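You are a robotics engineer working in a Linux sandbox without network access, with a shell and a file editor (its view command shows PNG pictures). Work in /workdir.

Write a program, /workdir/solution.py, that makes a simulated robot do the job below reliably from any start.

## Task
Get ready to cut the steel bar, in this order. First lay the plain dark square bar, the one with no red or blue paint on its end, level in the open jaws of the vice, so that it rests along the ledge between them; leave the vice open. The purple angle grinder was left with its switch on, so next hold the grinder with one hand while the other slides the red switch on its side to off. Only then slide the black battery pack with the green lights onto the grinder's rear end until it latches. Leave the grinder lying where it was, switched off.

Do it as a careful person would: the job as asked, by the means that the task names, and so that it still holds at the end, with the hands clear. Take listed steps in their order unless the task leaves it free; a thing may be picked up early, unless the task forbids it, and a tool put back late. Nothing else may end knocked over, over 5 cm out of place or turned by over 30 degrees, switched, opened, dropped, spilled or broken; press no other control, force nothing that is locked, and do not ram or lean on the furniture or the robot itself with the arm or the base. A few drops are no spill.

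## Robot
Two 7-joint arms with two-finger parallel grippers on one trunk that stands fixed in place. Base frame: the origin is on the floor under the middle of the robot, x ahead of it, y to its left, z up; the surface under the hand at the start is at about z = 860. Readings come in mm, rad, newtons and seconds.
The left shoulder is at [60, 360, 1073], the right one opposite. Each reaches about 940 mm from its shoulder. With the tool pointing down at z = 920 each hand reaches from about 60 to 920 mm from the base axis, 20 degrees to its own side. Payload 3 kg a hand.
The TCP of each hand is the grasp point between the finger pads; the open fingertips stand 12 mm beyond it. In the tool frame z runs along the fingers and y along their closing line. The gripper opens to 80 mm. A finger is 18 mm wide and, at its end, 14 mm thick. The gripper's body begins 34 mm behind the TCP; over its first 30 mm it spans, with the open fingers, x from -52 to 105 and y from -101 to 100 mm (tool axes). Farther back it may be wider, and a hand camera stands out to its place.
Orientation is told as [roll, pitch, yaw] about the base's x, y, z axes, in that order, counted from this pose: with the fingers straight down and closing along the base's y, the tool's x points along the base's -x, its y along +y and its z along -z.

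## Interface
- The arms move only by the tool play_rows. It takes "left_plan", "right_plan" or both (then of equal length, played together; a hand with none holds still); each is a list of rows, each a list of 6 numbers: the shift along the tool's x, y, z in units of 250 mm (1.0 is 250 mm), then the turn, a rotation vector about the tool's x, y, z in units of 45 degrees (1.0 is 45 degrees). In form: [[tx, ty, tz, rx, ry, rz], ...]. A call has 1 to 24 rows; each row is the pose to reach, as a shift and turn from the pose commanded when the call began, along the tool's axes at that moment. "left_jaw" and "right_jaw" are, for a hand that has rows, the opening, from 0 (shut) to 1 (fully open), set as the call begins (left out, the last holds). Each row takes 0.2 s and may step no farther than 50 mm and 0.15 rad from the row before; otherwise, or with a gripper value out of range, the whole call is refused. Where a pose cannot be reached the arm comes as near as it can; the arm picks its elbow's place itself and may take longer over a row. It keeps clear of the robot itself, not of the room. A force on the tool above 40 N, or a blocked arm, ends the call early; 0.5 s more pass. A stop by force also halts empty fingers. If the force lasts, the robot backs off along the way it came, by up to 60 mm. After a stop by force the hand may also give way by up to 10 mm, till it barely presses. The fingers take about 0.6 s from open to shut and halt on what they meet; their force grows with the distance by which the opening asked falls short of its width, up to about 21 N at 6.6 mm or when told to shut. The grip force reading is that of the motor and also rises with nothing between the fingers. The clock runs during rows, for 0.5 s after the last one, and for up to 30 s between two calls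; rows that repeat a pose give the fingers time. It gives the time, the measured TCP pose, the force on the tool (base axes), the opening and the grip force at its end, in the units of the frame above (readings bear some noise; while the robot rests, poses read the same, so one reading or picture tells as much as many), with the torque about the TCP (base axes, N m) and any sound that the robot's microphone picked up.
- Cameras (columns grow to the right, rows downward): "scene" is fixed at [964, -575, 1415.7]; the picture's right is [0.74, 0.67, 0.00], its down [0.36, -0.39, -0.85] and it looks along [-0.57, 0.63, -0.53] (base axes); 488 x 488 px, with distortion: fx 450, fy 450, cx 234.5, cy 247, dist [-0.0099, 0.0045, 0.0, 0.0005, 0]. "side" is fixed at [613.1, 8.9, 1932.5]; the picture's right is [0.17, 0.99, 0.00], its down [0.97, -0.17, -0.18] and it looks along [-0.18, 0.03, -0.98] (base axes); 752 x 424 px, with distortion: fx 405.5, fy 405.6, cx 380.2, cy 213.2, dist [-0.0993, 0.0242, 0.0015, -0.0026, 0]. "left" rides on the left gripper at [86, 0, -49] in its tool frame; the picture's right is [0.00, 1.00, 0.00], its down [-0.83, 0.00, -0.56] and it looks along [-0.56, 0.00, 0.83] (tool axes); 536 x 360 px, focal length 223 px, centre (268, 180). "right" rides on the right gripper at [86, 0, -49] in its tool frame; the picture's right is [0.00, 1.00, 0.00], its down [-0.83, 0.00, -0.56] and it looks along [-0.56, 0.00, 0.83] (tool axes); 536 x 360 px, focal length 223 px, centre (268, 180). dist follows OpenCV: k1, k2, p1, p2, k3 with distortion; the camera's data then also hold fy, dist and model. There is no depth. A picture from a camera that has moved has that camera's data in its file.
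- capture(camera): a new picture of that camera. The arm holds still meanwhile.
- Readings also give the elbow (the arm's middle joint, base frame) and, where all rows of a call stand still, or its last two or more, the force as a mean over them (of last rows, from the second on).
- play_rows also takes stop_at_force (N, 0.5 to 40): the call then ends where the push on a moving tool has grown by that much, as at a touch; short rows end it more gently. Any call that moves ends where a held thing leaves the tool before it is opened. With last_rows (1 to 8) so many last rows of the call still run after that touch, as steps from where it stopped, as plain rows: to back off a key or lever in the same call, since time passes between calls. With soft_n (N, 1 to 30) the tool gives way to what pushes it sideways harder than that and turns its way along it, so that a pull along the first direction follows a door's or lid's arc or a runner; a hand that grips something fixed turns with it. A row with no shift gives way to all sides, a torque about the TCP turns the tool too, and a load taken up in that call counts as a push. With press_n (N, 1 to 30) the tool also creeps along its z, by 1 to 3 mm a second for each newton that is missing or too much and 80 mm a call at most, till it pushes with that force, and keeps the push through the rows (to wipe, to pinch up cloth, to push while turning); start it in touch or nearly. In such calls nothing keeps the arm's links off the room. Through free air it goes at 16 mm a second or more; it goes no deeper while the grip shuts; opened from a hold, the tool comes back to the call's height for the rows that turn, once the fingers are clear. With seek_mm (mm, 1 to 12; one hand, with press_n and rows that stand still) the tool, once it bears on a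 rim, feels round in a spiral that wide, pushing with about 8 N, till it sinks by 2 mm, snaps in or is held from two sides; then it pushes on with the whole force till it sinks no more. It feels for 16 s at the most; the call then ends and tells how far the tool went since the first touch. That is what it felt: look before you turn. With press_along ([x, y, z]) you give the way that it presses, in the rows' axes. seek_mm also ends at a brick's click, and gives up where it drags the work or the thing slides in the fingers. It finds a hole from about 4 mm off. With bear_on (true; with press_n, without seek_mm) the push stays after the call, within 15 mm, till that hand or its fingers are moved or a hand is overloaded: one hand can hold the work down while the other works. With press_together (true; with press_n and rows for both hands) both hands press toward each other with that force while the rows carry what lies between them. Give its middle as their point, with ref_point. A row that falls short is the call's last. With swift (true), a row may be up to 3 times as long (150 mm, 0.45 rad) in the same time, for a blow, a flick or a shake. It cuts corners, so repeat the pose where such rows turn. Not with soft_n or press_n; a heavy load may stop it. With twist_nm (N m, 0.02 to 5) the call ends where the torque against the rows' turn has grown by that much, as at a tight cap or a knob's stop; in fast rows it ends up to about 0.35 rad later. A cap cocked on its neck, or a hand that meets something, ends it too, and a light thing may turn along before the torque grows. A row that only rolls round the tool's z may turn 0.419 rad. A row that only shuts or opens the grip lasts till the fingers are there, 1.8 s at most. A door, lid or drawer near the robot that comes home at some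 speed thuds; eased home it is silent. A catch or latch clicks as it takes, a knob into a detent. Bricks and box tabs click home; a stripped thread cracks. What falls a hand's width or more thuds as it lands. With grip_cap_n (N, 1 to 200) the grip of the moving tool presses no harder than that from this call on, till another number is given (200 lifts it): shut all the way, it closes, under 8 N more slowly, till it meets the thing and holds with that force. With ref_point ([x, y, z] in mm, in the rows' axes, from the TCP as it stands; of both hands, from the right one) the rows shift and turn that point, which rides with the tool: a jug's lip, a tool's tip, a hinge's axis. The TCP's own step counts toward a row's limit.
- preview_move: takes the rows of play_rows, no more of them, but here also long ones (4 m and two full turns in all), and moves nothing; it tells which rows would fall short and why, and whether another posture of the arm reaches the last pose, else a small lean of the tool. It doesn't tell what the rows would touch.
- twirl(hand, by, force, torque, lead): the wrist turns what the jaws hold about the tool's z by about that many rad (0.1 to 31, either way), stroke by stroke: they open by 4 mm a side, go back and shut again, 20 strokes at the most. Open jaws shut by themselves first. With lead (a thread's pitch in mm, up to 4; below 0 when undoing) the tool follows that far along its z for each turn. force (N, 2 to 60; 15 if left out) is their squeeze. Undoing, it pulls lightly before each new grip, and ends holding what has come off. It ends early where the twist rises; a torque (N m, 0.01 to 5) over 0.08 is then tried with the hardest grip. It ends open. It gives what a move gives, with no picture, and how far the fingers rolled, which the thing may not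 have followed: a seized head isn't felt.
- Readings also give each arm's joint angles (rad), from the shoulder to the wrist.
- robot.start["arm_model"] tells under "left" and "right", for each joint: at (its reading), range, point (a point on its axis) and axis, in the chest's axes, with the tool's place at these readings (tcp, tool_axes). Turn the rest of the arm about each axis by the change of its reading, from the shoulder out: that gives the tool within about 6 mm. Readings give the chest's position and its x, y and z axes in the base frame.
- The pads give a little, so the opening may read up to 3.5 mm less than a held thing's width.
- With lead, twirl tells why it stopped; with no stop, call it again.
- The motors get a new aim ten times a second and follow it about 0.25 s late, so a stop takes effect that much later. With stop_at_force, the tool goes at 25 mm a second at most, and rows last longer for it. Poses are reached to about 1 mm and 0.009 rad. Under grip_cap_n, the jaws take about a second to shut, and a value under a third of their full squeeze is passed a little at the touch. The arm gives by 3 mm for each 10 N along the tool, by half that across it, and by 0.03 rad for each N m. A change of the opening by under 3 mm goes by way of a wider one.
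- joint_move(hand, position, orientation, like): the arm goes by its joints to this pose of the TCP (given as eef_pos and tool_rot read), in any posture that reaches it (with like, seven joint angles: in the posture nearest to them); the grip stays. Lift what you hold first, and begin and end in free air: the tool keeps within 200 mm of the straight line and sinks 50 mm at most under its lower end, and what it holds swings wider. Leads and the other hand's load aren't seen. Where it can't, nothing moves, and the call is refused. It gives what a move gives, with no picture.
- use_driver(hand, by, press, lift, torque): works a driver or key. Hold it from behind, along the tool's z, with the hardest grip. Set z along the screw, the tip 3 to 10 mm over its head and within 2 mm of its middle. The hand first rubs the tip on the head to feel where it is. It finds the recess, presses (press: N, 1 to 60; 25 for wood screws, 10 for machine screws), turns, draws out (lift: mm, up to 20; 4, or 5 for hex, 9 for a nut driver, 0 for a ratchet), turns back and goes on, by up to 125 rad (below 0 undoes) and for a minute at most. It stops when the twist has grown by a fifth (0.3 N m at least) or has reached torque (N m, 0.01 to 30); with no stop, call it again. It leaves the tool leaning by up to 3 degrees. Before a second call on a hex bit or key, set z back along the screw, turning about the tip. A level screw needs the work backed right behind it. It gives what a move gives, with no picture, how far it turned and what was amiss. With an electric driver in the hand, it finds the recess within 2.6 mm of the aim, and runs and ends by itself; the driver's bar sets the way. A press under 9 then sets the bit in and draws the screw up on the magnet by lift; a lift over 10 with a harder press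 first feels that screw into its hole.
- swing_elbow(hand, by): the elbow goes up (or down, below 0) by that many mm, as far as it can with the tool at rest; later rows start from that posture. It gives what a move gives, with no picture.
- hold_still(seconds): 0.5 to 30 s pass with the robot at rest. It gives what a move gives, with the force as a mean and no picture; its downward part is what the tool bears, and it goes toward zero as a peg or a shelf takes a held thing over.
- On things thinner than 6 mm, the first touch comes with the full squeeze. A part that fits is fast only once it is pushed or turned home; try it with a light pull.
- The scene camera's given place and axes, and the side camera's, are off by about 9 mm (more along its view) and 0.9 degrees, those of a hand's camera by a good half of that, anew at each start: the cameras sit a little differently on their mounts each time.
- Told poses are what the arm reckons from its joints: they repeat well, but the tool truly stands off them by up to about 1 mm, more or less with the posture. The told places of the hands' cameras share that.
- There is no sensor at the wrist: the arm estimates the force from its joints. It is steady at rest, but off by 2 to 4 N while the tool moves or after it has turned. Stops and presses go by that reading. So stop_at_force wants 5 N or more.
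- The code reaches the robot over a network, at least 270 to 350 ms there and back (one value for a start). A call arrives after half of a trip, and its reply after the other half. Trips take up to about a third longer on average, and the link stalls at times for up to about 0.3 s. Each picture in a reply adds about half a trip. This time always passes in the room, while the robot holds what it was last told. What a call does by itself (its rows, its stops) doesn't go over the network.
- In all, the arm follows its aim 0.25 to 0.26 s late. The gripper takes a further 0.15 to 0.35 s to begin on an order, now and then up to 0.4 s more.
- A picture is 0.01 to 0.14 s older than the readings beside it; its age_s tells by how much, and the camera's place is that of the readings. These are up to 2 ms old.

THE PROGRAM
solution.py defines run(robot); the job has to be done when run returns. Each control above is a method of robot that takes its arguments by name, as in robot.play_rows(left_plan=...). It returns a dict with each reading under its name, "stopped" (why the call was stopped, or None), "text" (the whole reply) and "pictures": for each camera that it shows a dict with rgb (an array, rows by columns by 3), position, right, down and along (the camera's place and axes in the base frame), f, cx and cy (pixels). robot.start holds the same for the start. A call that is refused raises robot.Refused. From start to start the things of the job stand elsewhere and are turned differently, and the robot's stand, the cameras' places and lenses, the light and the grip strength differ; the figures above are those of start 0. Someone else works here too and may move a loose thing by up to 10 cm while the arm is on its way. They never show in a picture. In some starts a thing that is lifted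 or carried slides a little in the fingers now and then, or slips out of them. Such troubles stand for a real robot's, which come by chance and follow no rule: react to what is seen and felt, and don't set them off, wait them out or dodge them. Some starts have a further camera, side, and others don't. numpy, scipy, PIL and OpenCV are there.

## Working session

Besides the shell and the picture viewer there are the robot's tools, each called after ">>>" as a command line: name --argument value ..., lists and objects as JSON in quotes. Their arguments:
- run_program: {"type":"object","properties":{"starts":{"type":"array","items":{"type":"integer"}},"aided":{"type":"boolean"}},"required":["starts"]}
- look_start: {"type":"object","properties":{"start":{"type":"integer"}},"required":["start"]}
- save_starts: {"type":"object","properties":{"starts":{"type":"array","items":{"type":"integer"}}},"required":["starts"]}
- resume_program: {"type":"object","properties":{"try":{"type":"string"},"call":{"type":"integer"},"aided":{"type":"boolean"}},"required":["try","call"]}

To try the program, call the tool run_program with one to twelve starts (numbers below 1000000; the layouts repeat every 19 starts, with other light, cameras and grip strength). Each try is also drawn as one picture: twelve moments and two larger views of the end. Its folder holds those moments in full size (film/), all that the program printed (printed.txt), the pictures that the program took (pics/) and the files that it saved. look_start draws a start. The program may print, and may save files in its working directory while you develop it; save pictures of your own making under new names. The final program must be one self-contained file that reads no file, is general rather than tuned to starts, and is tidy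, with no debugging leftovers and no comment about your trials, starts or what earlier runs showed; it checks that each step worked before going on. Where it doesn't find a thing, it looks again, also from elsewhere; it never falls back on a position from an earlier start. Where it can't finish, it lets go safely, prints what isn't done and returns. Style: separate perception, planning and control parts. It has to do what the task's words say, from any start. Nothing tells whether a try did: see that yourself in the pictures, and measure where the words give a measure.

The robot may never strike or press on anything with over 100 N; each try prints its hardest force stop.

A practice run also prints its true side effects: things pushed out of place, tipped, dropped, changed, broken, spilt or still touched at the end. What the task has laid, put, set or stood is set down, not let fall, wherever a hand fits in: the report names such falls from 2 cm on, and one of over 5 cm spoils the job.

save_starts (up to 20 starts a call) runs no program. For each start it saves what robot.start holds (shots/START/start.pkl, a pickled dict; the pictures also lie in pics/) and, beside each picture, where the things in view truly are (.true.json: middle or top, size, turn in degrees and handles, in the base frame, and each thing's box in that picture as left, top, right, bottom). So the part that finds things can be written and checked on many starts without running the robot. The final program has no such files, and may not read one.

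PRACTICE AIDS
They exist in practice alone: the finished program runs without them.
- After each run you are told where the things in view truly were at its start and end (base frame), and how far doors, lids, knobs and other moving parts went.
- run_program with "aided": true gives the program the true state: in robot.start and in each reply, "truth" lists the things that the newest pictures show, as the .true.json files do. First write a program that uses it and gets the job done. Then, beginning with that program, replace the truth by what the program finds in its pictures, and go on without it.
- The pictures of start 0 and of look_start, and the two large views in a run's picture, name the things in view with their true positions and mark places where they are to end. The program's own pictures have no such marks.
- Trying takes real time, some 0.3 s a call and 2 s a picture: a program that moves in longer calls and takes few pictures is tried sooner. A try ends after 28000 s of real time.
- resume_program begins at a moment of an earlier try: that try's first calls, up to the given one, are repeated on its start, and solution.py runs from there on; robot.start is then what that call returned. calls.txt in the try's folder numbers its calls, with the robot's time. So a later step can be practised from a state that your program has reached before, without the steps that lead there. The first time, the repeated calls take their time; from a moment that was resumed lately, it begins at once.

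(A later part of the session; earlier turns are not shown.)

```bash
cd /workdir && cat p/30_percept.py p/35_scene.py
```

```text
# ----------------------------------------------------------------------------------------------
# Perception
# ----------------------------------------------------------------------------------------------

BENCH_GUESS = 860
CHANNELS = ("light", "purple", "green", "red", "blue")


class Shot:
    """One picture from a hand's camera."""

    def __init__(self, eye, picture, opening):
        self.eye, self.focal = eye, picture["f"]
        self.centre = np.array([picture["cx"], picture["cy"]]) - 0.5
        self.told = frame(picture["position"], rigid([picture[k] for k in ("right", "down", "along")]))
        self.fingers = fingers(round(opening), slack=3)
        rgb = np.float32(picture["rgb"]) + 2
        cast = np.median((rgb / rgb.mean(2, keepdims=True)).reshape(-1, 3), 0)
        self.rgb = rgb / cast
        red, green, blue = cv2.GaussianBlur(self.rgb, (0, 0), 0.7).transpose(2, 0, 1)
        light = (red + green + blue) / 3 + 10
        hues = (np.minimum(red, blue) - green, green - np.maximum(red, blue),
                red - np.maximum(green, blue), blue - np.maximum(red, green))
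        self.looks = np.dstack([np.log(light)] + [np.clip(hue / light, 0, 1) for hue in hues])

    @property
    def pose(self):
        return shift(*-self.eye.offset) @ self.told @ self.eye.correction

    @property
    def tool(self):
        return shift(*-self.eye.offset) @ self.told @ shift(*-self.eye.mount) @ inverse(CAMERA)

    def project(self, points):
        local = apply(inverse(self.pose), points)
        return local[..., :2] / np.maximum(local[..., 2:], 1) * self.focal + self.centre

    def shows(self, points, others=()):
        """Which points lie in the picture and are hidden neither by fingers nor by other things."""
        pixels = self.project(points)
        seen = ((pixels > 3) & (pixels < np.array(self.rgb.shape[1::-1]) - 4)).all(1)
        for shape, pose in (Thing(self.fingers, self.tool), *others):
            back = inverse(pose)
            shares = shape.crossings(apply(back, self.pose[:3, 3]), apply(back, points[seen]))
            seen[seen] = shares.min(1) > 0.998
        return seen

    def sample(self, image, pixels):
        """The image's values at a table of pixel positions."""
        return cv2.remap(image, np.float32(pixels), None, cv2.INTER_LINEAR,
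                         borderMode=cv2.BORDER_REPLICATE)


class Eye:
    """A hand's camera. It learns from its own pictures how it sits on its mount."""

    def __init__(self):
        self.correction, self.offset, self.mount = np.eye(4), np.zeros(3), np.zeros(3)
        self.ties, self.views, self.matches = np.eye(6, 7) * np.repeat([0.3, 0.1], 3)[:, None], [], []
        self.sift = cv2.SIFT_create(1500, contrastThreshold=0.012, enable_precise_upscale=True)

    def take(self, picture, tool, opening):
        """Makes a shot of the picture, and ties its told place to the tool's own readings.

        The two differ by an offset in the base frame, and by a shift of the camera on its mount.
        """
        shot = Shot(self, picture, opening)
        self.ties = np.r_[self.ties, np.c_[np.eye(3), shot.told[:3, :3], (shot.told - tool @ CAMERA)[:3, 3]]]
        self.offset, self.mount = np.split(np.linalg.lstsq(self.ties[:, :6], self.ties[:, 6], None)[0], 2)
        return shot

    def learn(self, shot):
        """Matches the shot's features with those of the earlier shots."""
        grey = np.uint8(255 * np.clip(shot.rgb.mean(2) / 255, 0, 1) ** 0.7)
        keys, marks = self.sift.detectAndCompute(grey, None)
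        if len(keys) < 2:
            return
        pixels = np.array([key.pt for key in keys])
        rays = unit(np.c_[(pixels - shot.centre) / shot.focal, np.ones(len(keys))])
        free = shot.shows(apply(shot.pose, 300 * rays))
        rays, marks = rays[free], np.sqrt(marks / marks.sum(1, keepdims=True))[free]
        for k, (_, old_rays, old_marks) in enumerate(self.views):
            for best, *rest in cv2.BFMatcher().knnMatch(marks, old_marks, k=2):
                if rest and best.distance < 0.8 * rest[0].distance:
                    self.matches.append([len(self.views), k, *rays[best.queryIdx], *old_rays[best.trainIdx]])
        self.views.append((shot.told, rays, marks))

    def calibrate(self, focal):
        """Finds the correction under which matched rays meet, and gives the points where they do."""
        told = np.array([view[0] for view in self.views])

        def correction(x):
            return frame(x[:3], Rotation.from_rotvec(x[3:], degrees=True).as_matrix())

        def meet(x, matches):
            first, second = (told @ correction(x))[matches[:, :2].astype(int).T]
            a = np.einsum("nij,nj->ni", first[:, :3, :3], matches[:, 2:5])
            b = np.einsum("nij,nj->ni", second[:, :3, :3], matches[:, 5:])
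            across, base = np.cross(a, b), (second - first)[:, :3, 3]
            sine = np.linalg.norm(across, axis=1) + 1e-9
            depths = np.array([(np.cross(base, ray) * across).sum(1) / sine ** 2 for ray in (b, a)])
            miss = (base * across).sum(1) / sine / (np.hypot(*depths) + 1) * focal
            sound = (sine > 0.1) & (depths.min(0) > 60) & (depths.max(0) < 900)
            return miss, first[:, :3, 3] + a * depths[0, :, None] - self.offset, sound

        x, matches = np.zeros(6), np.array(self.matches).reshape(-1, 8)
        miss, points, sound = meet(x, matches)
        matches = matches[sound & (abs(miss) < 16) & (abs(points[:, 2] - BENCH_GUESS) < 150)]
        prior = 0.3 / np.repeat([6, 0.6], 3)
        for scale in (4, 1.5, 0.5, 0.3):
            x = least_squares(lambda x: np.r_[meet(x, matches)[0], x * prior], x,
                              loss="cauchy", f_scale=scale).x
        self.correction = correction(x)
        miss, points, _ = meet(x, matches)
        return points[abs(miss) < 0.7]


def commonest(values, width):
    """The place where the values lie thickest."""
    peak = values[np.argmax((abs(values[:, None] - values) < width).sum(1))]
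    return np.median(values[abs(values - peak) < 2 * width])


def contrast(steps, inner, outer):
    """How well changes of the looks, going outward, fit the edge between two tones: 0 to 1."""
    light, purple, green = steps[..., 0], steps[..., 1], steps[..., 2]
    inner, outer = inner[:, None], outer[:, None]
    fit = np.select(
        [inner == "green", inner == "purple", outer == "purple", (inner == "dark") & (outer == "bench")],
        [3 * green, -3 * purple + 0.3 * abs(light), 3 * purple + 0.3 * abs(light), light], abs(light))
    return np.clip(np.where(inner == "green", -fit, fit) / 0.3, 0, 1)


Edges = namedtuple("Edges", "points normals scale offsets weights")


def measure_edges(shape, pose, shot, others, reach):
    """The picture's edges within reach (px) of each contour point of the shape at this pose."""
    camera = shot.pose
    points, normals, inner, outer = shape.outline(apply(inverse(pose), camera[:3, 3]))
    points, normals = apply(pose, points), normals @ pose[:3, :3].T
    seen = shot.shows(points, others)
    if not seen.any():
        return None
    points, normals, inner, outer = points[seen], normals[seen], inner[seen], outer[seen]
    pixels = shot.project(points)
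    across = unit((normals @ camera[:3, :3])[:, :2])
    scale = ((shot.project(points + 0.1 * normals) - pixels) * across).sum(1) / 0.1
    places = np.arange(-reach - 2, reach + 2.1, 0.5)
    track = pixels[:, None] + places[:, None] * across[:, None]
    aside = across[:, None, ::-1] * [-1, 1]
    colours = sum(shot.sample(shot.rgb, track + k * aside) for k in (-1.2, 0, 1.2))
    looks = shot.sample(shot.looks[..., :3], track)
    slope = np.linalg.norm(colours[:, 5:-1] - colours[:, 1:-5], axis=2)
    slope += np.linalg.norm(colours[:, 4:-2] - colours[:, 2:-4], axis=2)
    before, peak, after = slope[:, :-2], slope[:, 1:-1], slope[:, 2:]
    offsets = places[4:-4] + 0.25 * (before - after) / np.minimum(before - 2 * peak + after, -1e-6)
    weights = contrast(looks[:, 7:-1] - looks[:, 1:-7], inner, outer) * (peak > before) * (peak >= after)
    return Edges(points, normals, scale, np.clip(offsets, -reach, reach), weights)


Fit = namedtuple("Fit", "pose quality count")
ON_BENCH = np.array([20, 20, 0.2, 0.1, 0.1, 10])
UNTURNED = np.array([20, 20, 0.2, 0.1, 0.1, 0.3])


def refine(shape, pose, shots, others=(), freedom=ON_BENCH, axes=np.eye(3), widths=(3, 1.5, 0.8, 0.6)):
    """Draws the shape's contours onto the pictures' edges.

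    The freedom tells how far the pose may be off, in shifts along and turns about the axes. The
    quality is the share of the contour that has found its edge.
    """
    basis = np.kron(np.diag([1, np.pi / 180]), axes) * freedom
    total = np.zeros(6)
    for width in widths:
        found = [measure_edges(shape, pose, shot, others, np.ceil(3 * width)) for shot in shots]
        found = [edges for edges in found if edges]
        if not found:
            return Fit(pose, 0.0, 0)
        points, normals, scale, offsets, weights = map(np.concatenate, zip(*found))
        pivot = apply(pose, shape.middle)
        rates = np.c_[normals, np.cross(points - pivot, normals)] @ basis * scale[:, None]
        step = np.zeros(6)
        for _ in range(8):
            pull = weights * np.exp(-0.5 * ((offsets - (rates @ step)[:, None]) / width) ** 2)
            pull /= (pull.sum(1, keepdims=True) + 0.15) * 4 * width ** 2
            system = rates.T * pull.sum(1) @ rates + np.eye(6)
            step = np.linalg.solve(system, rates.T @ (pull * offsets).sum(1) - total)
        total += step
        slide, spin = np.split(basis @ step, 2)
        pose = frame(pivot + slide, Rotation.from_rotvec(spin).as_matrix()) @ shift(*-pivot) @ pose
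    near = abs(offsets - (rates @ step)[:, None]) < np.maximum(1, 0.8 * scale)[:, None]
    return Fit(pose, (weights * near).max(1).mean(), len(points))


class Overview:
    """The shots' edges and colours, less the known things, as seen from straight above at any level."""

    CELL, LAYER = 4, 12

    def __init__(self, shots, bench, low, high, known=()):
        self.shots, self.bench, self.known, self.layers = shots, bench, known, {}
        self.grid = np.dstack(np.meshgrid(*[np.arange(a, b, self.CELL) for a, b in zip(low, high)]))

    def layer(self, index):
        if index not in self.layers:
            points = np.dstack([self.grid, np.full(self.grid.shape[:2], self.bench + index * self.LAYER)])
            total, weights = 0, 0.3
            for shot in self.shots:
                rays = unit(points - shot.pose[:3, 3])
                coarse = points[::3, ::3]
                seen = np.float32(shot.shows(coarse.reshape(-1, 3), self.known)).reshape(coarse.shape[:2])
                weight = cv2.resize(seen, points.shape[1::-1]) * np.float32(rays[..., 2:] ** 4)[..., 0]
                looks = shot.sample(shot.looks[..., :3], shot.project(points))
                gx, gy = (cv2.Sobel(looks[..., 0], -1, *order) / 4 for order in ((1, 0), (0, 1)))
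                size = np.hypot(gx, gy) + 1e-6
                gx, gy, strength = gx / size, gy / size, size / (size + 0.25)
                maps = np.dstack([gx, gy, gx * gx - gy * gy, 2 * gx * gy]) * strength[..., None]
                maps = np.dstack([maps, np.clip(looks[..., 1:] * 6 - 0.4, 0, 1)])
                total, weights = total + maps * weight[..., None], weights + weight[..., None]
            self.layers[index] = cv2.GaussianBlur(total / weights, (0, 0), 0.6).transpose(2, 0, 1).copy()
        return self.layers[index]

    def propose(self, shape, rest, count, sweep=360):
        """The likeliest poses of a shape that lies on the bench as in the pose at rest."""
        points, normals, inner, outer = shape.outline(apply(inverse(rest), (0, 0, 5000)))
        some = slice(None, None, len(points) // 110 + 1)
        points, normals = apply(rest, points)[some], (normals @ rest[:3, :3].T)[some]
        inner, outer, halves = inner[some], outer[some], np.int32(normals @ (0.5, 1, 0) > 0)
        margin = int(abs(np.hypot(*points[:, :2].T)).max() / self.CELL) + 3
        rows, columns = np.array(self.grid.shape[:2])
        levels = np.int32((points[:, 2] - 1) / self.LAYER)
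        layers = {k: np.pad(self.layer(k), ((0, 0), (margin, margin), (margin, margin))) for k in set(levels)}
        best, yaws = np.full((rows, columns), -np.inf), np.zeros((rows, columns))

        def window(level, place):
            column, row = np.rint(place[:2] / self.CELL).astype(int) + margin
            return layers[level][:, row:row + rows, column:column + columns]

        for yaw in np.arange(0, sweep, max(3, 110 // margin)):
            spin, sides = turn("z", yaw), np.zeros((2, rows, columns), np.float32)
            for point, normal, level, tone, behind, side in zip(
                    apply(spin, points), apply(spin, normals), levels, inner, outer, halves):
                (nx, ny, _), maps, score = np.float32(normal), window(level, point), sides[side]
                if tone == "dark" and behind == "bench":
                    score += nx * maps[0] + ny * maps[1]
                else:
                    score += (nx * nx - ny * ny) * maps[2] + 2 * nx * ny * maps[3]
                if tone in CHANNELS:
                    score += 2 * window(level, point - 4 * normal)[3 + CHANNELS.index(tone)]
            score = sides.min(0)
            yaws[score > best], best = yaw, np.maximum(best, score)
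        peaks = np.argwhere(best == cv2.dilate(best, np.ones((7, 7))))
        peaks = peaks[np.argsort(-best[tuple(peaks.T)])]
        poses = (shift(*self.grid[k], self.bench) @ turn("z", yaws[k]) @ rest for k in map(tuple, peaks))
        return list(islice((pose for pose in poses if gap([Thing(shape, pose)], self.known) > -12), count))


def looks_down(camera):
    """Whether a camera at this pose is steep enough to tell how a thing on the bench is turned."""
    return camera[2, 2] < -0.35


def slide_along(pose, shots, others):
    """Shifts the bar's pose along its line to where the pictures show both of its sides."""
    middles = np.arange(-150, 151, 2)
    score = -0.002 * abs(middles)
    for shot in shots:
        edges = measure_edges(BAR_LINE, pose, shot, others, 1.5)
        if edges:
            places = apply(inverse(pose), edges.points)[:, 0]
            score += (abs(places - middles[:, None]) < BAR_LENGTH / 2) @ (edges.weights.max(1) - 0.25)
    return pose @ shift(middles[score.argmax()])


def painted(pose, shots, others):
    """Whether the bar at this pose bears red or blue paint."""
    points = apply(pose, np.linspace((-BAR_LENGTH / 2, 0, 2), (BAR_LENGTH / 2, 0, 2), 56))
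    paint, views = np.zeros(len(points)), np.zeros(len(points))
    for shot in shots:
        seen = shot.shows(points, others)
        paint += seen * (shot.sample(shot.looks[..., 3:], shot.project(points)[None])[0].max(1) > 0.45)
        views += seen
    return (paint > views / 2).sum() >= 2


def credit(pack, shots, others):
    """A pose of the pack loses credit for each mark, purple tab or green lights, that is not where it should be."""
    def hues(channel, points):
        points = apply(pack, points)
        return np.concatenate([shot.sample(shot.looks[..., channel], shot.project(points)[None])[0][
            shot.shows(points, [Thing(PACK, pack), *others])] for shot in shots])

    purple = hues(1, list(product([-31.5], (-10, 0, 10), (39, 45))))
    green = hues(2, list(product((-11, -8, -5), (-14, -6, 2), [53.3])))
    return 0.65 ** sum([len(purple) > 5 and np.median(purple) < 0.05, len(green) > 5 and green.max() < 0.1])


def switch_place(grinder, shot, others):
    """Where along the grinder the red switch is, going by its front end; None if that is not seen."""
    along = np.arange(SWITCH_OFF, SWITCH_ON + SWITCH_LENGTH, 0.5)
    levels = np.arange(AXIS_LEVEL - 6, AXIS_LEVEL + 7)
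    points = apply(grinder, [(x, SWITCH_SIDE, z) for z in levels for x in along])
    seen = shot.shows(points, others).reshape(len(levels), -1)
    red = shot.sample(shot.looks[..., 3], shot.project(points)[None]).reshape(seen.shape) > 0.35
    clear, covered = seen.mean(0) > 0.5, (red & seen).mean(0) > 0.35
    if covered.sum() < 10 or not clear[along > along[covered].max()].all():
        return None
    return along[covered].max() - SWITCH_LENGTH / 2


class Scene:
    """Where the bench and the things on it are."""

    AREA = (180, -760), (1040, 760)
    SURE = {"vice": 0.42, "grinder": 0.45, "pack": 0.45, "bar": 0.5}
    RESTS = {"vice": np.eye(4), "grinder": np.eye(4), "pack": PACK.resting(np.eye(4)),
             "bar": BAR.resting(np.eye(4))}
    FALLS = {"pack": [PACK.resting(turn(axis, angle)) for axis in "xy" for angle in range(30, 360, 30)],
             "bar": [BAR.resting(turn("y", way * angle)) for way in (1, -1) for angle in (7, 14, 22, 32)]
             + [BAR.resting(np.eye(4), level) for level in (13, 65, LEDGE_TOP, LEDGE_TOP + 10)]}

    def __init__(self):
        self.bench, self.poses, self.first_seen, self.last_seen = BENCH_GUESS, {}, {}, {}

    def things(self, *without):
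        return [Thing(SHAPES[name], pose) for name, pose in self.poses.items() if name not in without]

    def forget(self, name, pose):
        """The thing's place is no longer known; it is likely to be near this pose."""
        self.poses.pop(name, None)
        self.last_seen[name] = pose

    def map_bench(self, shots, points):
        """Finds the bench's height and all things. The points are places that were seen twice."""
        heights = np.sort(points[:, 2])
        if len(heights) > 50:
            self.bench = commonest(heights[:len(heights) // 3], 2)
        overview = Overview(shots, self.bench, *self.AREA)
        loose = ON_BENCH + [0, 0, 5, 0, 0, 0]
        for name, rest in self.RESTS.items():
            self.pick(name, self.guesses(name, overview, rest), shots, loose)
        levels = [self.poses[name][2, 3] for name in ("vice", "grinder") if name in self.poses]
        self.bench = np.mean(levels or self.bench)
        for name, pose in self.poses.items():
            pose[2, 3] = self.bench + self.RESTS[name][2, 3]

    @staticmethod
    def guesses(name, overview, *rests):
        count, sweep = (8, 180) if name == "bar" else (3, 360)
        return [pose for rest in rests for pose in overview.propose(SHAPES[name], rest, count, sweep)]

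    def fit(self, name, pose, shots, others, freedom=ON_BENCH):
        shape = RAISED_BAR if name == "bar" and pose[2, 3] > self.bench + BAR_WIDTH else SHAPES[name]
        fit = refine(shape, pose, shots, others, freedom, turn("z", heading(pose))[:3, :3])
        return fit._replace(quality=fit.quality * min(1, fit.count / 50))

    def examine(self, name, guess, shots, others, freedom=ON_BENCH):
        """The thing's fit near a rough guess; its quality is naught if it cannot be that thing."""
        fit = self.fit(name, guess, shots, others, freedom)
        if name == "bar" and fit.quality > 0.3:
            slid = self.fit(name, slide_along(fit.pose, shots, others), shots, others, freedom)
            fit = max(slid, fit, key=lambda fit: fit.quality)
            if painted(slid.pose, shots, others) or gap([Thing(BAR_CORE, fit.pose)], others) < -1.5:
                return fit._replace(quality=0.0)
        shape = SHAPES[name]
        if shape.bottom(fit.pose) < self.bench - 8 or gap([Thing(shape, fit.pose)], others) < -8:
            return fit._replace(quality=0.0)
        return fit._replace(quality=fit.quality * (credit(fit.pose, shots, others) if name == "pack" else 1))

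    def pick(self, name, guesses, shots, freedom=ON_BENCH):
        """Notes the best fitting guess as the thing's pose, if it fits well."""
        fits = [self.examine(name, pose, shots, self.things(name), freedom) for pose in guesses]
        best = max(fits, key=lambda fit: fit.quality)
        if best.quality > self.SURE[name]:
            self.poses[name] = best.pose
            self.first_seen.setdefault(name, best.pose[:3, 3])
        return best.quality > self.SURE[name]

    def locate(self, name, shots, around=None):
        """Looks for the thing, which may have fallen, round the given place or else all over the bench."""
        low, high = self.AREA if around is None else (around[:2] - 280, around[:2] + 280)
        overview, falls = Overview(shots, self.bench, low, high, self.things(name)), self.FALLS.get(name, [])
        guesses = self.guesses(name, overview, self.RESTS[name], *falls)
        if name in self.last_seen:
            guesses += [self.last_seen[name], SHAPES[name].resting(self.last_seen[name], self.bench)]
        if name == "bar" and "vice" in self.poses:
            guesses += [self.poses["vice"] @ shift(aside) @ BAR_HOME for aside in (-6, 0, 6)]
        if name == "pack":
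            guesses += [pose @ twin for pose in guesses for twin in PACK_TWINS]
        freedom = ON_BENCH + 8 * np.array([0, 0, 1, name == "pack", 1, 0]) * bool(falls)
        if not self.pick(name, guesses, shots, freedom):
            return False
        if SHAPES[name].bottom(self.poses[name]) < self.bench + 4:
            self.pick(name, [self.settled(name)], shots)
        return True

    def settled(self, name):
        """The thing's pose put onto the bench, and flat on its nearest face if it has nothing to lean on."""
        shape, pose = SHAPES[name], self.poses[name]
        ups = [pose[:3, :3] @ face[2, :3] for face in (PACK_FACES if name == "pack" else [np.eye(4)])]
        up = max(ups, key=lambda up: up[2])
        if up[2] > (0.98 if gap([Thing(shape, pose)], self.things(name)) > 5 else 0.9995):
            pose = frame(pose[:3, 3], Rotation.from_rotvec(np.cross(up, (0, 0, 1))).as_matrix() @ pose[:3, :3])
        return shape.resting(pose, self.bench)

    def track(self, name, shot, others=()):
        """Measures the thing anew, provided that it is still about where it was."""
        pose, others = self.poses[name], [*self.things(name), *others]
        fit = self.fit(name, pose, [shot], others, ON_BENCH if looks_down(shot.pose) else UNTURNED)
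        if looks_down(shot.pose) and fit.quality < 0.7:
            overview = Overview([shot], self.bench, pose[:2, 3] - 300, pose[:2, 3] + 300)
            for guess in self.guesses(name, overview, shift(*-pose[:2, 3], -self.bench) @ pose):
                if difference(guess, pose)[0] < 70:
                    rival = self.examine(name, guess, [shot], others)
                    fit = rival if rival.quality > fit.quality + 0.1 else fit
        if fit.quality > 0.75 * self.SURE[name]:
            self.poses[name] = fit.pose
        return fit.quality > 0.75 * self.SURE[name]

    def on_ledge(self, bar):
        """Whether the bar at this pose lies level along the vice's ledge."""
        bar = shift(-GAP_MIDDLE, 0, -LEDGE_TOP - BAR_WIDTH / 2) @ inverse(self.poses["vice"]) @ bar
        aside, _, up = abs(apply(bar, [(-JAW_END, 0, 0), (JAW_END, 0, 0)])).max(0)
        return aside < (GAP_WIDTH - BAR_WIDTH) / 2 + 2 and up < 4 and abs(bar[1, 3]) < JAW_END - 5

    def at_home(self, pack):
        """Whether the pack at this pose sits at the lower end of the grinder's rails."""
        return max(difference(self.poses["grinder"] @ PACK_HOME, pack)) < 7

    def shows_pack_fitted(self, shot):
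        self.track("grinder", shot)
        self.poses["pack"] = self.poses["grinder"] @ PACK_HOME
        return self.track("pack", shot) and self.at_home(self.poses["pack"])


def lights_fit(pack, shot):
    """Whether the pack at this pose accounts for the green lights, if the picture shows them from near."""
    rows = np.nonzero(shot.looks[..., 2] > 0.15)[0]
    return len(rows) < 200 or abs(np.median(rows) - shot.project(apply(pack, LIGHTS))[1]) < 15


def in_hand(name, grasp, shot, others):
    """The tool's pose on the thing that it holds, which may have slid between the pads, or None."""
    shape, play, sag, enough = (RAISED_BAR, 1.5, 12, 15) if name == "bar" else (PACK, 10, 42, 40)
    axes, freedom = shot.tool[:3, :3], np.array([play, 0.5, 10, 0.5, 10, 0.5])

    def attempt(x, drop, tilt):
        pose = above(shot.tool, -drop) @ shift(x) @ turn("y", tilt) @ inverse(grasp)
        fit = refine(shape, pose, [shot], others, freedom, axes, widths=(5, 3, 1.5, 1))
        trust = min(1, fit.count / enough)
        if name == "pack":
            trust *= credit(fit.pose, [shot], others) if lights_fit(fit.pose, shot) else 0.4
        return fit._replace(quality=fit.quality * trust - 0.002 * np.linalg.norm((x, drop, tilt)))

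    best = attempt(0, 0, 0)
    if best.quality < 0.6:
        tries = product((-8, 0, 8), range(-6, sag + 1, 6), range(-36, 37, 12))
        rival = max((attempt(*slide) for slide in tries), key=lambda fit: fit.quality)
        best = rival if rival.quality > best.quality + 0.2 else best
    return inverse(best.pose) @ shot.tool if best.quality > 0.45 else None
```

```bash
cd /workdir && cat p/40_arm.py p/45_plan.py
```

```text
# ----------------------------------------------------------------------------------------------
# Planning
# ----------------------------------------------------------------------------------------------

class Arm:
    """Kinematics of one arm, for many postures at once. Joint angles are in rad."""

    REST = np.array([0, 0, 0, 1.9, 0, 1.4, -0.8])
    PULL = np.array([0.1, 0.05, 0.15, 0, 0.05, 0, 0])
    ROLLS = (-3.0, -0.8, 1.4)
    LINK_RADIUS = 70
    HAND = [(0, -45, -15, 30), (0, 45, -15, 30), (0, -70, -80, 55), (0, 0, -80, 50), (0, 70, -80, 55),
            (88, 0, -65, 30), (0, 0, -150, 55), (0, 0, -220, 55)]

    def __init__(self, start, side):
        model = start["arm_model"][side]
        chest = frame(start["chest position"], rigid(start["chest axes"]))
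        self.side, self.zero = side, np.array(model["at"])
        self.low, self.high = np.array(model["range"]).T
        self.points = apply(chest, model["point"])
        self.axes = unit(np.array(model["axis"]) @ chest[:3, :3].T)
        self.tool = chest @ frame(model["tcp"], rigid(model["tool_axes"]))
        self.skews = np.array([np.cross(np.eye(3), axis) for axis in self.axes])
        shoulders = [apply(chest, arm["point"][0]) for name, arm in start["arm_model"].items() if name != side]
        self.other_base = np.array([(*shoulders[0] - (0, 0, drop), self.LINK_RADIUS) for drop in (0, 100, 200)])

    def forward(self, postures):
        """The tool's poses, and the points and axes of the joints."""
        angles = (np.atleast_2d(postures) - self.zero)[..., None, None]
        motion = np.tile(np.eye(4), (len(angles), 1, 1))
        points, axes = [], []
        for j, skew in enumerate(self.skews):
            rotation = motion[:, :3, :3]
            points.append(rotation @ self.points[j] + motion[:, :3, 3])
            axes.append(rotation @ self.axes[j])
            swing = np.sin(angles[:, j]) * skew + (1 - np.cos(angles[:, j])) * (skew @ skew)
            motion[:, :3, :3] = rotation + rotation @ swing
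            motion[:, :3, 3] = points[-1] - motion[:, :3, :3] @ self.points[j]
        return motion @ self.tool, np.stack(points, 1), np.stack(axes, 1)

    def follow(self, poses, postures, rounds):
        """Postures for the poses near the given ones, and the ease of each: 0 to 1, or -1."""
        middle, half = (self.low + self.high) / 2, (self.high - self.low) / 2
        for k in range(rounds):
            now, points, axes = self.forward(postures)
            spin = Rotation.from_matrix(poses[:, :3, :3] @ now[:, :3, :3].transpose(0, 2, 1))
            error = np.c_[(poses - now)[:, :3, 3] / 300, spin.as_rotvec()]
            rates = np.concatenate([np.cross(axes, now[:, None, :3, 3] - points) / 300, axes], 2)
            jacobian = rates.transpose(0, 2, 1)
            wish = (self.REST - postures) * self.PULL - 0.6 * ((postures - middle) / half) ** 7
            wish *= k < rounds - 6
            left = error[..., None] - jacobian @ wish[..., None]
            step = (rates @ np.linalg.solve(jacobian @ rates + 2e-3 * np.eye(6), left))[..., 0] + wish
            step *= np.minimum(1, 0.4 / (abs(step).max(1, keepdims=True) + 1e-9))
            postures = np.clip(postures + step, self.low + 0.02, self.high - 0.02)
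        margin = np.minimum(postures - self.low, self.high - postures).min(1)
        ease = np.minimum(np.minimum(margin / 0.5, (postures[:, 3] - 0.6) / 0.4), 1)
        reached = (np.linalg.norm(error, axis=1) < 0.003) & (ease > 0.15)
        reached &= ball_gap(self.balls(postures)[1], self.other_base) > 80
        return postures, np.where(reached, ease, -1.0)

    def solve(self, chains):
        """For each chain of poses: the postures that lead through it most easily, and their ease."""
        count, chains = len(chains), np.repeat(chains, len(self.ROLLS), 0)
        postures = np.tile(self.REST, (len(chains), 1))
        postures[:, 6] = np.resize(self.ROLLS, len(chains))
        steps, ease = [], 1
        for poses in chains.transpose(1, 0, 2, 3):
            postures, ease_here = self.follow(poses, postures, rounds=16 if steps else 40)
            steps.append(postures)
            ease = np.minimum(ease, ease_here)
        merit = ease - 0.01 * abs(postures - self.REST).sum(1)
        best = merit.reshape(count, -1).argmax(1) + len(self.ROLLS) * np.arange(count)
        return np.stack(steps, 1)[best], ease[best]

    def legs(self, start, goal):
        """The ends of legs on the joints' straight way, on each of which the tool goes nearly straight."""
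        places = self.forward(np.linspace(start, goal, 9))[0][:, :3, 3]
        stray = np.linalg.norm(places - np.linspace(places[0], places[-1], 9), axis=1).max()
        if stray < 140 and places[:, 2].min() > places[[0, -1], 2].min() - 35:
            return [goal]
        return self.legs(start, (start + goal) / 2) + self.legs((start + goal) / 2, goal)

    def balls(self, postures, load=()):
        """Balls (x, y, z, radius) that cover the links, and such as cover the hand and its load."""
        tools, points, _ = self.forward(postures)
        joints = np.concatenate([points[:, :1] - (0, 0, 300), points[:, [0, 2, 3, 4]]], 1)
        links = np.concatenate(np.linspace(joints[:, :-1], joints[:, 1:], 6), 1)
        hand = np.array([*self.HAND, *[(*point, 8) for point in load]], float)
        centres = hand[:, :3] @ tools[:, :3, :3].transpose(0, 2, 1) + tools[:, None, :3, 3]
        return np.insert(links, 3, self.LINK_RADIUS, 2), np.insert(centres, 3, hand[:, 3], 2)


def back(tool, distance):
    return tool @ shift(z=-distance)


def steep(tool):
    return tool[2, 2] < -0.4


def upright(pose):
    return pose[2, 2] > 0.97


def hand_at(tool, opening):
    return [Thing(PALM, tool), Thing(fingers(round(opening)), tool)]


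def ball_gap(firsts, seconds):
    """The least distance between two sets of balls, for each of many postures."""
    return np.min([(np.linalg.norm((firsts - ball)[..., :3], axis=-1) - (firsts + ball)[..., 3]).min(-1)
                   for ball in np.split(seconds, seconds.shape[-2], -2)], 0)


def sight(target, yaw, lean, distance):
    """The tool's pose at which its camera looks at the target, leaning so much from straight down."""
    slant = np.degrees(np.arccos(CAMERA[2, 2]))
    aim = turn("zy", yaw, slant - lean) @ DOWN @ frame(rotation=CAMERA[:3, :3])
    return frame(target) @ aim @ shift(z=-distance) @ inverse(CAMERA)


def cheapest(options, surcharge):
    """Of the options, which are (cost, ...), the cheapest once the surcharge is added, or None."""
    best, lowest = None, np.inf
    for option in sorted(options, key=lambda option: option[0]):
        if option[0] >= lowest:
            break
        total = option[0] + surcharge(*option[1:])
        if total < lowest:
            best, lowest = option[1:], total
    return best


def tightness(room, wanted=15, needed=6):
    """The surcharge for having this much room."""
    return np.inf if room < needed else 1.5 * max(0, wanted - room) / (wanted - needed)


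Grasp = namedtuple("Grasp", "tool width opening")


def bar_grasps(offsets=(64, 52, 76, 40)):
    """Grasps near an end of the bar, as the fingers have to stay outside the jaws; with their costs."""
    for end, offset, tilt, flip in product((0, 180), offsets, (0, 10, -10, 20, -20), (0, 180)):
        dip = FINGER_REACH * np.cos(np.radians(tilt)) + FINGER_WIDTH / 2 * abs(np.sin(np.radians(tilt)))
        tool = turn("z", end) @ shift(offset, 0, dip + 1 - BAR_WIDTH / 2) @ turn("yz", tilt, flip) @ DOWN
        yield abs(offset - 64) / 25 + abs(tilt) / 22 + flip / 900, Grasp(tool, BAR_WIDTH, 36)


def pack_grasps():
    """Grasps across the top of the pack, as deep as the palm allows, that leave its plate and its tab free."""
    for lean, flip in [*product((0, 15, -15, 30, 45, 55), [0]), *product((0, -15, -30), [180])]:
        tool = shift(-3, 0, 22) @ turn("yz", -lean, 180 + flip) @ DOWN
        while gap([Thing(PALM, tool)], [Thing(PACK, np.eye(4))]) < 4:
            tool = above(tool, 1)
        yield abs(lean) / 60 + flip / 200, Grasp(tool, PACK_SIZE[1], FULL_OPENING)


def edge_grasps():
    """Grasps by which a fallen pack is moved or turned onto its next face, clear of its tab."""
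    aims = [(45, 30), (55, 30), (65, 30), (135, 30), (90, 30), (90, 12), (45, 22), (135, 22)]
    for axis, (rank, (slant, depth)), way, flip in product("xy", enumerate(aims), (1, -1), (0, 180)):
        aim = shift(z=28 * np.cos(np.radians(slant)) * (axis == "y")) @ turn(axis, way * slant) @ DOWN
        tool = aim @ shift(z=PACK.bottom(inverse(aim)) + depth) @ turn("z", flip + 90 * (axis == "x"))
        width = PACK_SIZE["xy".index(axis)]
        yield rank / 8, Grasp(tool, width, min(width + 16, FULL_OPENING))


def grinder_grasps():
    """Grasps that lean away from the switch: across the foot either way, or round the side handle."""
    for lean, flip in [*product((45, 55, 30, 15), [0]), *product((45, 55), [180])]:
        tool = shift(FOOT_MIDDLE + 1, 0, FOOT_TOP - 9) @ turn("yz", -lean, flip) @ DOWN
        yield flip / 400, Grasp(tool, FOOT_WIDTH, FULL_OPENING)
    for lean, flip in [*product((45, 60, 72), [90]), *product((45, 55), [-90])]:
        tool = shift(FOOT_MIDDLE, lean / 4, FOOT_TOP - 6) @ turn("xz", -lean, flip) @ DOWN
        yield 0.6 - flip / 500, Grasp(tool, FOOT_DEPTH, 40)
    for out, flip in product((20, 40), (90, -90)):
        tool = shift(0, HANDLE_GRIP, AXIS_LEVEL) @ turn("yxz", 28, out, flip) @ DOWN @ shift(z=-3)
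        yield 0.8, Grasp(tool, HANDLE_WIDTH, 56)


def switch_pushes():
    """Poses of the shut hand about the corner of a fingertip that works the switch."""
    corner = shift(-FINGER_WIDTH / 2, -FINGER_THICKNESS, FINGER_REACH)
    slants = ((28, 25, 12), (20, 25, 12), (36, 25, 12), (28, 25, 30), (36, 15, 12), (28, 15, 12),
              (12, 25, 12), (28, 35, 0), (20, 35, 0))
    for (rank, (out, lean, twist)), flip in product(enumerate(slants), (0, 180)):
        tool = turn("xyz", out, -lean, 180 + twist) @ DOWN @ inverse(corner) @ turn("z", flip)
        yield rank / 40 + flip / 400, tool


class Planner:
    """Chooses hands, grasps and ways that are within reach and clear of things."""

    HOVER, NEAR, OPEN_SPACE, INNER_BENCH = 145, 60, 65, 100
    HEADROOM, CARRY, BACK_WALL = 125, 153, 130
    SWITCH_WAY = ((RIDGE + 7, -60, 160), (RIDGE + 7, -44, AXIS_LEVEL + 2),
                  (RIDGE + 7, SWITCH_SIDE, AXIS_LEVEL + 2), (RIDGE - 14, SWITCH_SIDE, AXIS_LEVEL + 2))
    SURVEY = ((600, 400, 70, 10), (560, 130, 45, 35), (600, 330, 0, 35), (430, 330, 0, 0),
              (450, 40, -60, 0), (700, 200, -80, 10), (520, 300, -100, 40), (720, 380, -170, 0),
              (500, 200, -175, 35))

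    def __init__(self, scene, start):
        self.scene, self.arms = scene, {side: Arm(start, side) for side in SIDES}
        self.failures = []

    def blame(self, side, tool):
        """The surcharge for a grasp like those that have failed."""
        return sum(blame for failed_side, failed, blame in self.failures
                   if failed_side == side and max(difference(failed, tool)) < 20)

    @staticmethod
    def blindness(tool):
        """The surcharge for a grasp from which the camera sees the thing only from the side."""
        return 0 if looks_down(tool @ CAMERA) else 0.7

    @staticmethod
    def parking(side):
        return shift(330, SIDES[side] * 620, 1250) @ DOWN

    def survey(self, side):
        sign = SIDES[side]
        return [sight((x, sign * y, self.scene.bench), sign * yaw, lean, 410) for x, y, yaw, lean in self.SURVEY]

    def views(self, place):
        """The nearer hand, and poses from which it sees the place from several sides."""
        side = "left" if place[1] > 0 else "right"
        poses = np.array([sight((*place[:2], self.scene.bench), yaw, lean, 370)
                          for yaw in range(0, 360, 72) for lean in (15, 35)])
        ease = self.arms[side].solve(poses[:, None])[1].reshape(-1, 2)
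        return side, [poses[2 * k + pair.argmax()] for k, pair in enumerate(ease) if pair.max() > 0]

    def carried(self, name, pose):
        return SHAPES[name].resting(pose, self.scene.bench + self.CARRY)

    def hover(self, tool, distance=HOVER):
        """The tool drawn back, and raised if need be until the whole hand is above the things."""
        tool = back(tool, distance)
        low = min(apply(pose, shape.rim)[:, 2].min() for shape, pose in hand_at(tool, FULL_OPENING))
        return above(tool, max(0, self.scene.bench + self.HEADROOM + 10 - low))

    def stations(self, name, pose, tool):
        """The tool's poses round a thing that it grasps: at a distance, on it, and lifting it."""
        lifted = pose if name == "grinder" else self.carried(name, pose)
        return [self.hover(pose @ tool), pose @ tool, lifted @ tool]

    def room(self, tools, opening, things):
        """The hand's least distance from the things, and its palm's from the bench."""
        low = min(apply(tool, PALM.rim)[:, 2].min() for tool in tools) - self.scene.bench
        return min(low, gap([part for tool in tools for part in hand_at(tool, opening)], things))

    def room_to_grasp(self, name, pose, grasp):
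        tool = pose @ grasp.tool
        near = back(tool, self.NEAR)
        tools = [tool, *line(tool, near, 30, 1), *line(near, self.hover(tool), 45, 1)]
        if gap([Thing(PALM, grasp.tool)], [Thing(SHAPES[name], np.eye(4))]) < 2:
            return 0
        return self.room(tools, grasp.opening, self.scene.things(name))

    def asides(self, name, pose):
        """Shifts along the bench that may come before a lift, the best first.

        The shortest is the best, but a standing pack is brought in from the bench's edge, toward the
        middle of the other things, so that it stays on the bench if it should fall.
        """
        axes = turn("z", heading(pose))[:3, :2]
        steps = sorted(product((0, 30, -30, 60, -60, 100, -100), repeat=2), key=np.linalg.norm)
        asides = [shift(*axes @ step) for step in steps]
        if name != "pack" or not upright(pose):
            return asides
        others = self.scene.things(name)
        middle = np.mean([place for other, place in self.scene.first_seen.items() if other != name], 0)
        room = gap([Thing(PACK, pose)], others, 45)

        def cost(aside):
            outside = max(0, np.hypot(*((aside @ pose)[:3, 3] - middle)[:2]) - self.INNER_BENCH)
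            return outside + 0.3 * np.linalg.norm(aside[:3, 3]) - 2 * gap([Thing(PACK, aside @ pose)], others, room)

        return sorted(asides, key=cost)

    def way_out(self, side, name, pose, grasp, open_space=None, spare=1):
        """The thing's poses on a free way up, which may first have to slide it out from under another.

        Where open space is asked for, the way stays on the bench and ends so far from other things.
        A plan needs something to spare, as the thing will be gripped a little otherwise.
        """
        others, top = self.scene.things(name), self.carried(name, pose)

        def room(poses, least):
            return min(gap([Thing(SHAPES[name], pose) for pose in poses], others, least),
                       self.room([pose @ grasp.tool for pose in poses], grasp.width, others))

        start = above(pose, 2 if open_space else 5)
        needed = min(room([start], 8), 8) - 2 + spare
        for aside in self.asides(name, pose):
            way = [start, aside @ start, aside @ (start if open_space else top)]
            if open_space and gap([Thing(SHAPES[name], way[1])], others, open_space) < open_space:
                continue
            if (room(line(*way[:2], 10, 1), 8) >= needed and room(line(*way[1:], 12, 1), 12) >= min(needed + 3, 10)
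                    and self.arms[side].solve([np.array(way) @ grasp.tool])[1][0] > 0.25 * spare):
                return way
        return None

    def bar_goals(self, tool):
        """Poses of the bar along the ledge, as central as the fingers allow."""
        end = np.sign(tool[0, 3])
        tips = apply(tool, [(x * FINGER_WIDTH / 2, 0, FINGER_REACH) for x in (-1, 1)])
        spare = max(0, JAW_END + 5 - (end * tips[:, 0]).min())
        return [self.scene.poses["vice"] @ BAR_HOME @ turn("z", yaw) @ shift(end * spare) for yaw in (0, 180)]

    def pack_goals(self, _tool):
        return [self.scene.poses["grinder"] @ PACK_HOME]

    def transfer(self, name, grasps, goals, needed=6):
        """The hand and the grasp with which to take the thing to one of its goals, and which that is."""
        pose, options = self.scene.poses[name], []
        moves = [(cost, grasp, k, goal) for cost, grasp in grasps for k, goal in enumerate(goals(grasp.tool))
                 if steep(pose @ grasp.tool) and steep(goal @ grasp.tool)]
        if not moves:
            return None
        for side, arm in self.arms.items():
            fetch = arm.solve([self.stations(name, pose, grasp.tool) for _, grasp, _, _ in moves])[1]
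            place = arm.solve([self.stations(name, goal, grasp.tool)[::-1] for _, grasp, _, goal in moves])[1]
            options += [(cost - ease + self.blame(side, pose @ grasp.tool) + self.blindness(pose @ grasp.tool),
                         side, grasp, k, goal)
                        for (cost, grasp, k, goal), ease in zip(moves, np.minimum(fetch, place)) if ease > 0]

        def surcharge(side, grasp, _k, goal):
            cost = tightness(self.room_to_grasp(name, pose, grasp), needed=needed)
            if cost == np.inf or self.room_to_grasp(name, goal, grasp) < 2:
                return np.inf
            return cost if self.way_out(side, name, pose, grasp) else np.inf

        best = cheapest(options, surcharge)
        return best and best[:3]

    def handy(self, pack, grasps):
        """Whether the pack would be free at this pose, and easy to take by one of the grasps."""
        if gap([Thing(PACK, pack)], self.scene.things("pack")) < 10:
            return False
        chains = [self.stations("pack", pack, grasp.tool) for grasp in grasps
                  if steep(pack @ grasp.tool) and self.room_to_grasp("pack", pack, grasp) > 12]
        return bool(chains) and any(arm.solve(chains)[1].max() > 0.4 for arm in self.arms.values())

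    def open_places(self, count):
        """The places farthest from things on that part of the bench which the job's things have taken up."""
        known = np.array([*self.scene.first_seen.values(), self.pack_goals(None)[0][:3, 3]])
        xs, ys = np.linspace(known.min(0), known.max(0), 9).T[:2]
        places = np.array(list(product(xs, ys)))
        rims = np.vstack([apply(pose, shape.rim)[:, :2] for shape, pose in self.scene.things("pack")])
        room = np.linalg.norm(places[:, None] - rims, axis=2).min(1)
        strain = abs(np.hypot(*places.T) - 600)
        return places[np.argsort(0.3 * strain - np.minimum(room, 160))[:count]]

    def righting(self):
        """The hand, grasp and goal that stand the pack up in the open, or lay it where that can be done next."""
        pose = self.scene.poses["pack"]
        places = [] if upright(pose) else [pose[:2, 3]]
        places += [self.scene.first_seen["pack"][:2], *self.open_places(4)]
        free = [(cost, grasp) for cost, grasp in edge_grasps()
                if steep(pose @ grasp.tool) and self.room_to_grasp("pack", pose, grasp) > 2]
        upward = [grasp for cost, grasp in edge_grasps() if cost == 0 and steep(grasp.tool)]
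        faces = [(np.eye(4), [next(pack_grasps())[1]])]
        faces += [(turn(axis, angle), upward) for axis in "xy" for angle in (90, -90)]
        for face, sequels in faces:
            grasps = [(cost, grasp) for cost, grasp in free if steep(face @ grasp.tool)]
            for place in places if grasps else ():
                goals = [shift(*place) @ PACK.resting(turn("z", yaw) @ face, self.scene.bench)
                         for yaw in range(0, 360, 45)]
                goals = [goal for goal in goals if self.handy(goal, sequels)]
                if plan := self.transfer("pack", grasps, lambda _tool: goals, needed=2):
                    return *plan[:2], goals[plan[2]]
        return None

    def dragging(self):
        """The hand and the grasp with which to drag the bar into the open."""
        pose, grasps, options = self.scene.poses["bar"], list(bar_grasps((0, 40, 64, 85, 100))), []
        for side, arm in self.arms.items():
            eases = arm.solve([self.stations("bar", pose, grasp.tool)[:2] for _, grasp in grasps])[1]
            options += [(cost / 3 - ease + self.blame(side, pose @ grasp.tool), side, grasp)
                        for (cost, grasp), ease in zip(grasps, eases) if ease > 0]

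        def surcharge(side, grasp):
            cost = tightness(self.room_to_grasp("bar", pose, grasp), needed=2)
            return cost if cost < np.inf and self.way_out(side, "bar", pose, grasp, self.OPEN_SPACE) else np.inf

        return cheapest(options, surcharge)

    def switch_way(self, push):
        return [self.scene.poses["grinder"] @ shift(*corner) @ push for corner in self.SWITCH_WAY]

    def switching(self):
        """The hand that holds the grinder, its grasp, and how the other hand pushes the switch."""
        grinder, holds, pushes = self.scene.poses["grinder"], list(grinder_grasps()), list(switch_pushes())
        options = []
        for side, other in (tuple(SIDES), tuple(SIDES)[::-1]):
            held = self.arms[side].solve([self.stations("grinder", grinder, grasp.tool) for _, grasp in holds])
            pushed = self.arms[other].solve([self.switch_way(push) for _, push in pushes])
            for (hold, postures, ease), (push, path, push_ease) in product(zip(holds, *held), zip(pushes, *pushed)):
                if min(ease, push_ease) > 0:
                    blame = self.blame(side, grinder @ hold[1].tool) + self.blame(other, grinder @ push[1])
                    cost = hold[0] + push[0] - (ease + push_ease) / 2 + blame
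                    options.append((cost, side, hold[1], push[1], other, postures[1], path))

        def surcharge(side, grasp, push, other, posture, path):
            links, hand = self.arms[side].balls(posture)
            other_links, other_hand = self.arms[other].balls(path)
            apart = min(ball_gap(np.hstack([links, hand]), other_links).min(), ball_gap(links, other_hand).min())
            if apart < 10:
                return np.inf
            way = self.switch_way(push)
            tools = [way[0], *line(way[0], way[1], 45, 1), way[-1]]
            holder = hand_at(grinder @ grasp.tool, grasp.opening)
            room = min(self.room(tools, 0, [*holder, *self.scene.things("grinder")]),
                       self.room_to_grasp("grinder", grinder, grasp))
            return tightness(room, 25) + tightness(apart, 60, 10)

        best = cheapest(options, surcharge)
        return best and best[:3]

    def route(self, side, start, goal, load, other_posture):
        """The postures on a way to the goal that keeps hand and load clear of things and the other arm."""
        arm, middle = self.arms[side], (start + goal) / 2
        other = next(self.arms[name] for name in SIDES if name != side)
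        detours = middle + np.random.default_rng(0).normal(0, np.linspace([0.03] * 7, 0.45, 200))
        vias = np.vstack([middle, np.clip(detours, arm.low + 0.3, arm.high - 0.3)])
        paths = np.vstack([np.linspace(start, vias, 12), np.linspace(vias, goal, 12)])
        links, hand = arm.balls(paths.reshape(-1, 7), load)
        room = np.min([(hand[..., 2] - hand[..., 3]).min(1) - self.scene.bench - self.HEADROOM,
                       (hand[..., 0] - hand[..., 3]).min(1) - self.BACK_WALL,
                       ball_gap(np.hstack([links, hand]), np.hstack(other.balls(other_posture))) - 50], 0)
        room = room.reshape(paths.shape[:2])
        enough = min(room[0, 0] - 5, room[-1, 0] - 5, 0)
        best = np.argmax(np.minimum(room.min(0), enough) - 5 * np.linalg.norm(vias - middle, axis=1))
        return arm.legs(start, vias[best]) + arm.legs(vias[best], goal) if best else arm.legs(start, goal)
```

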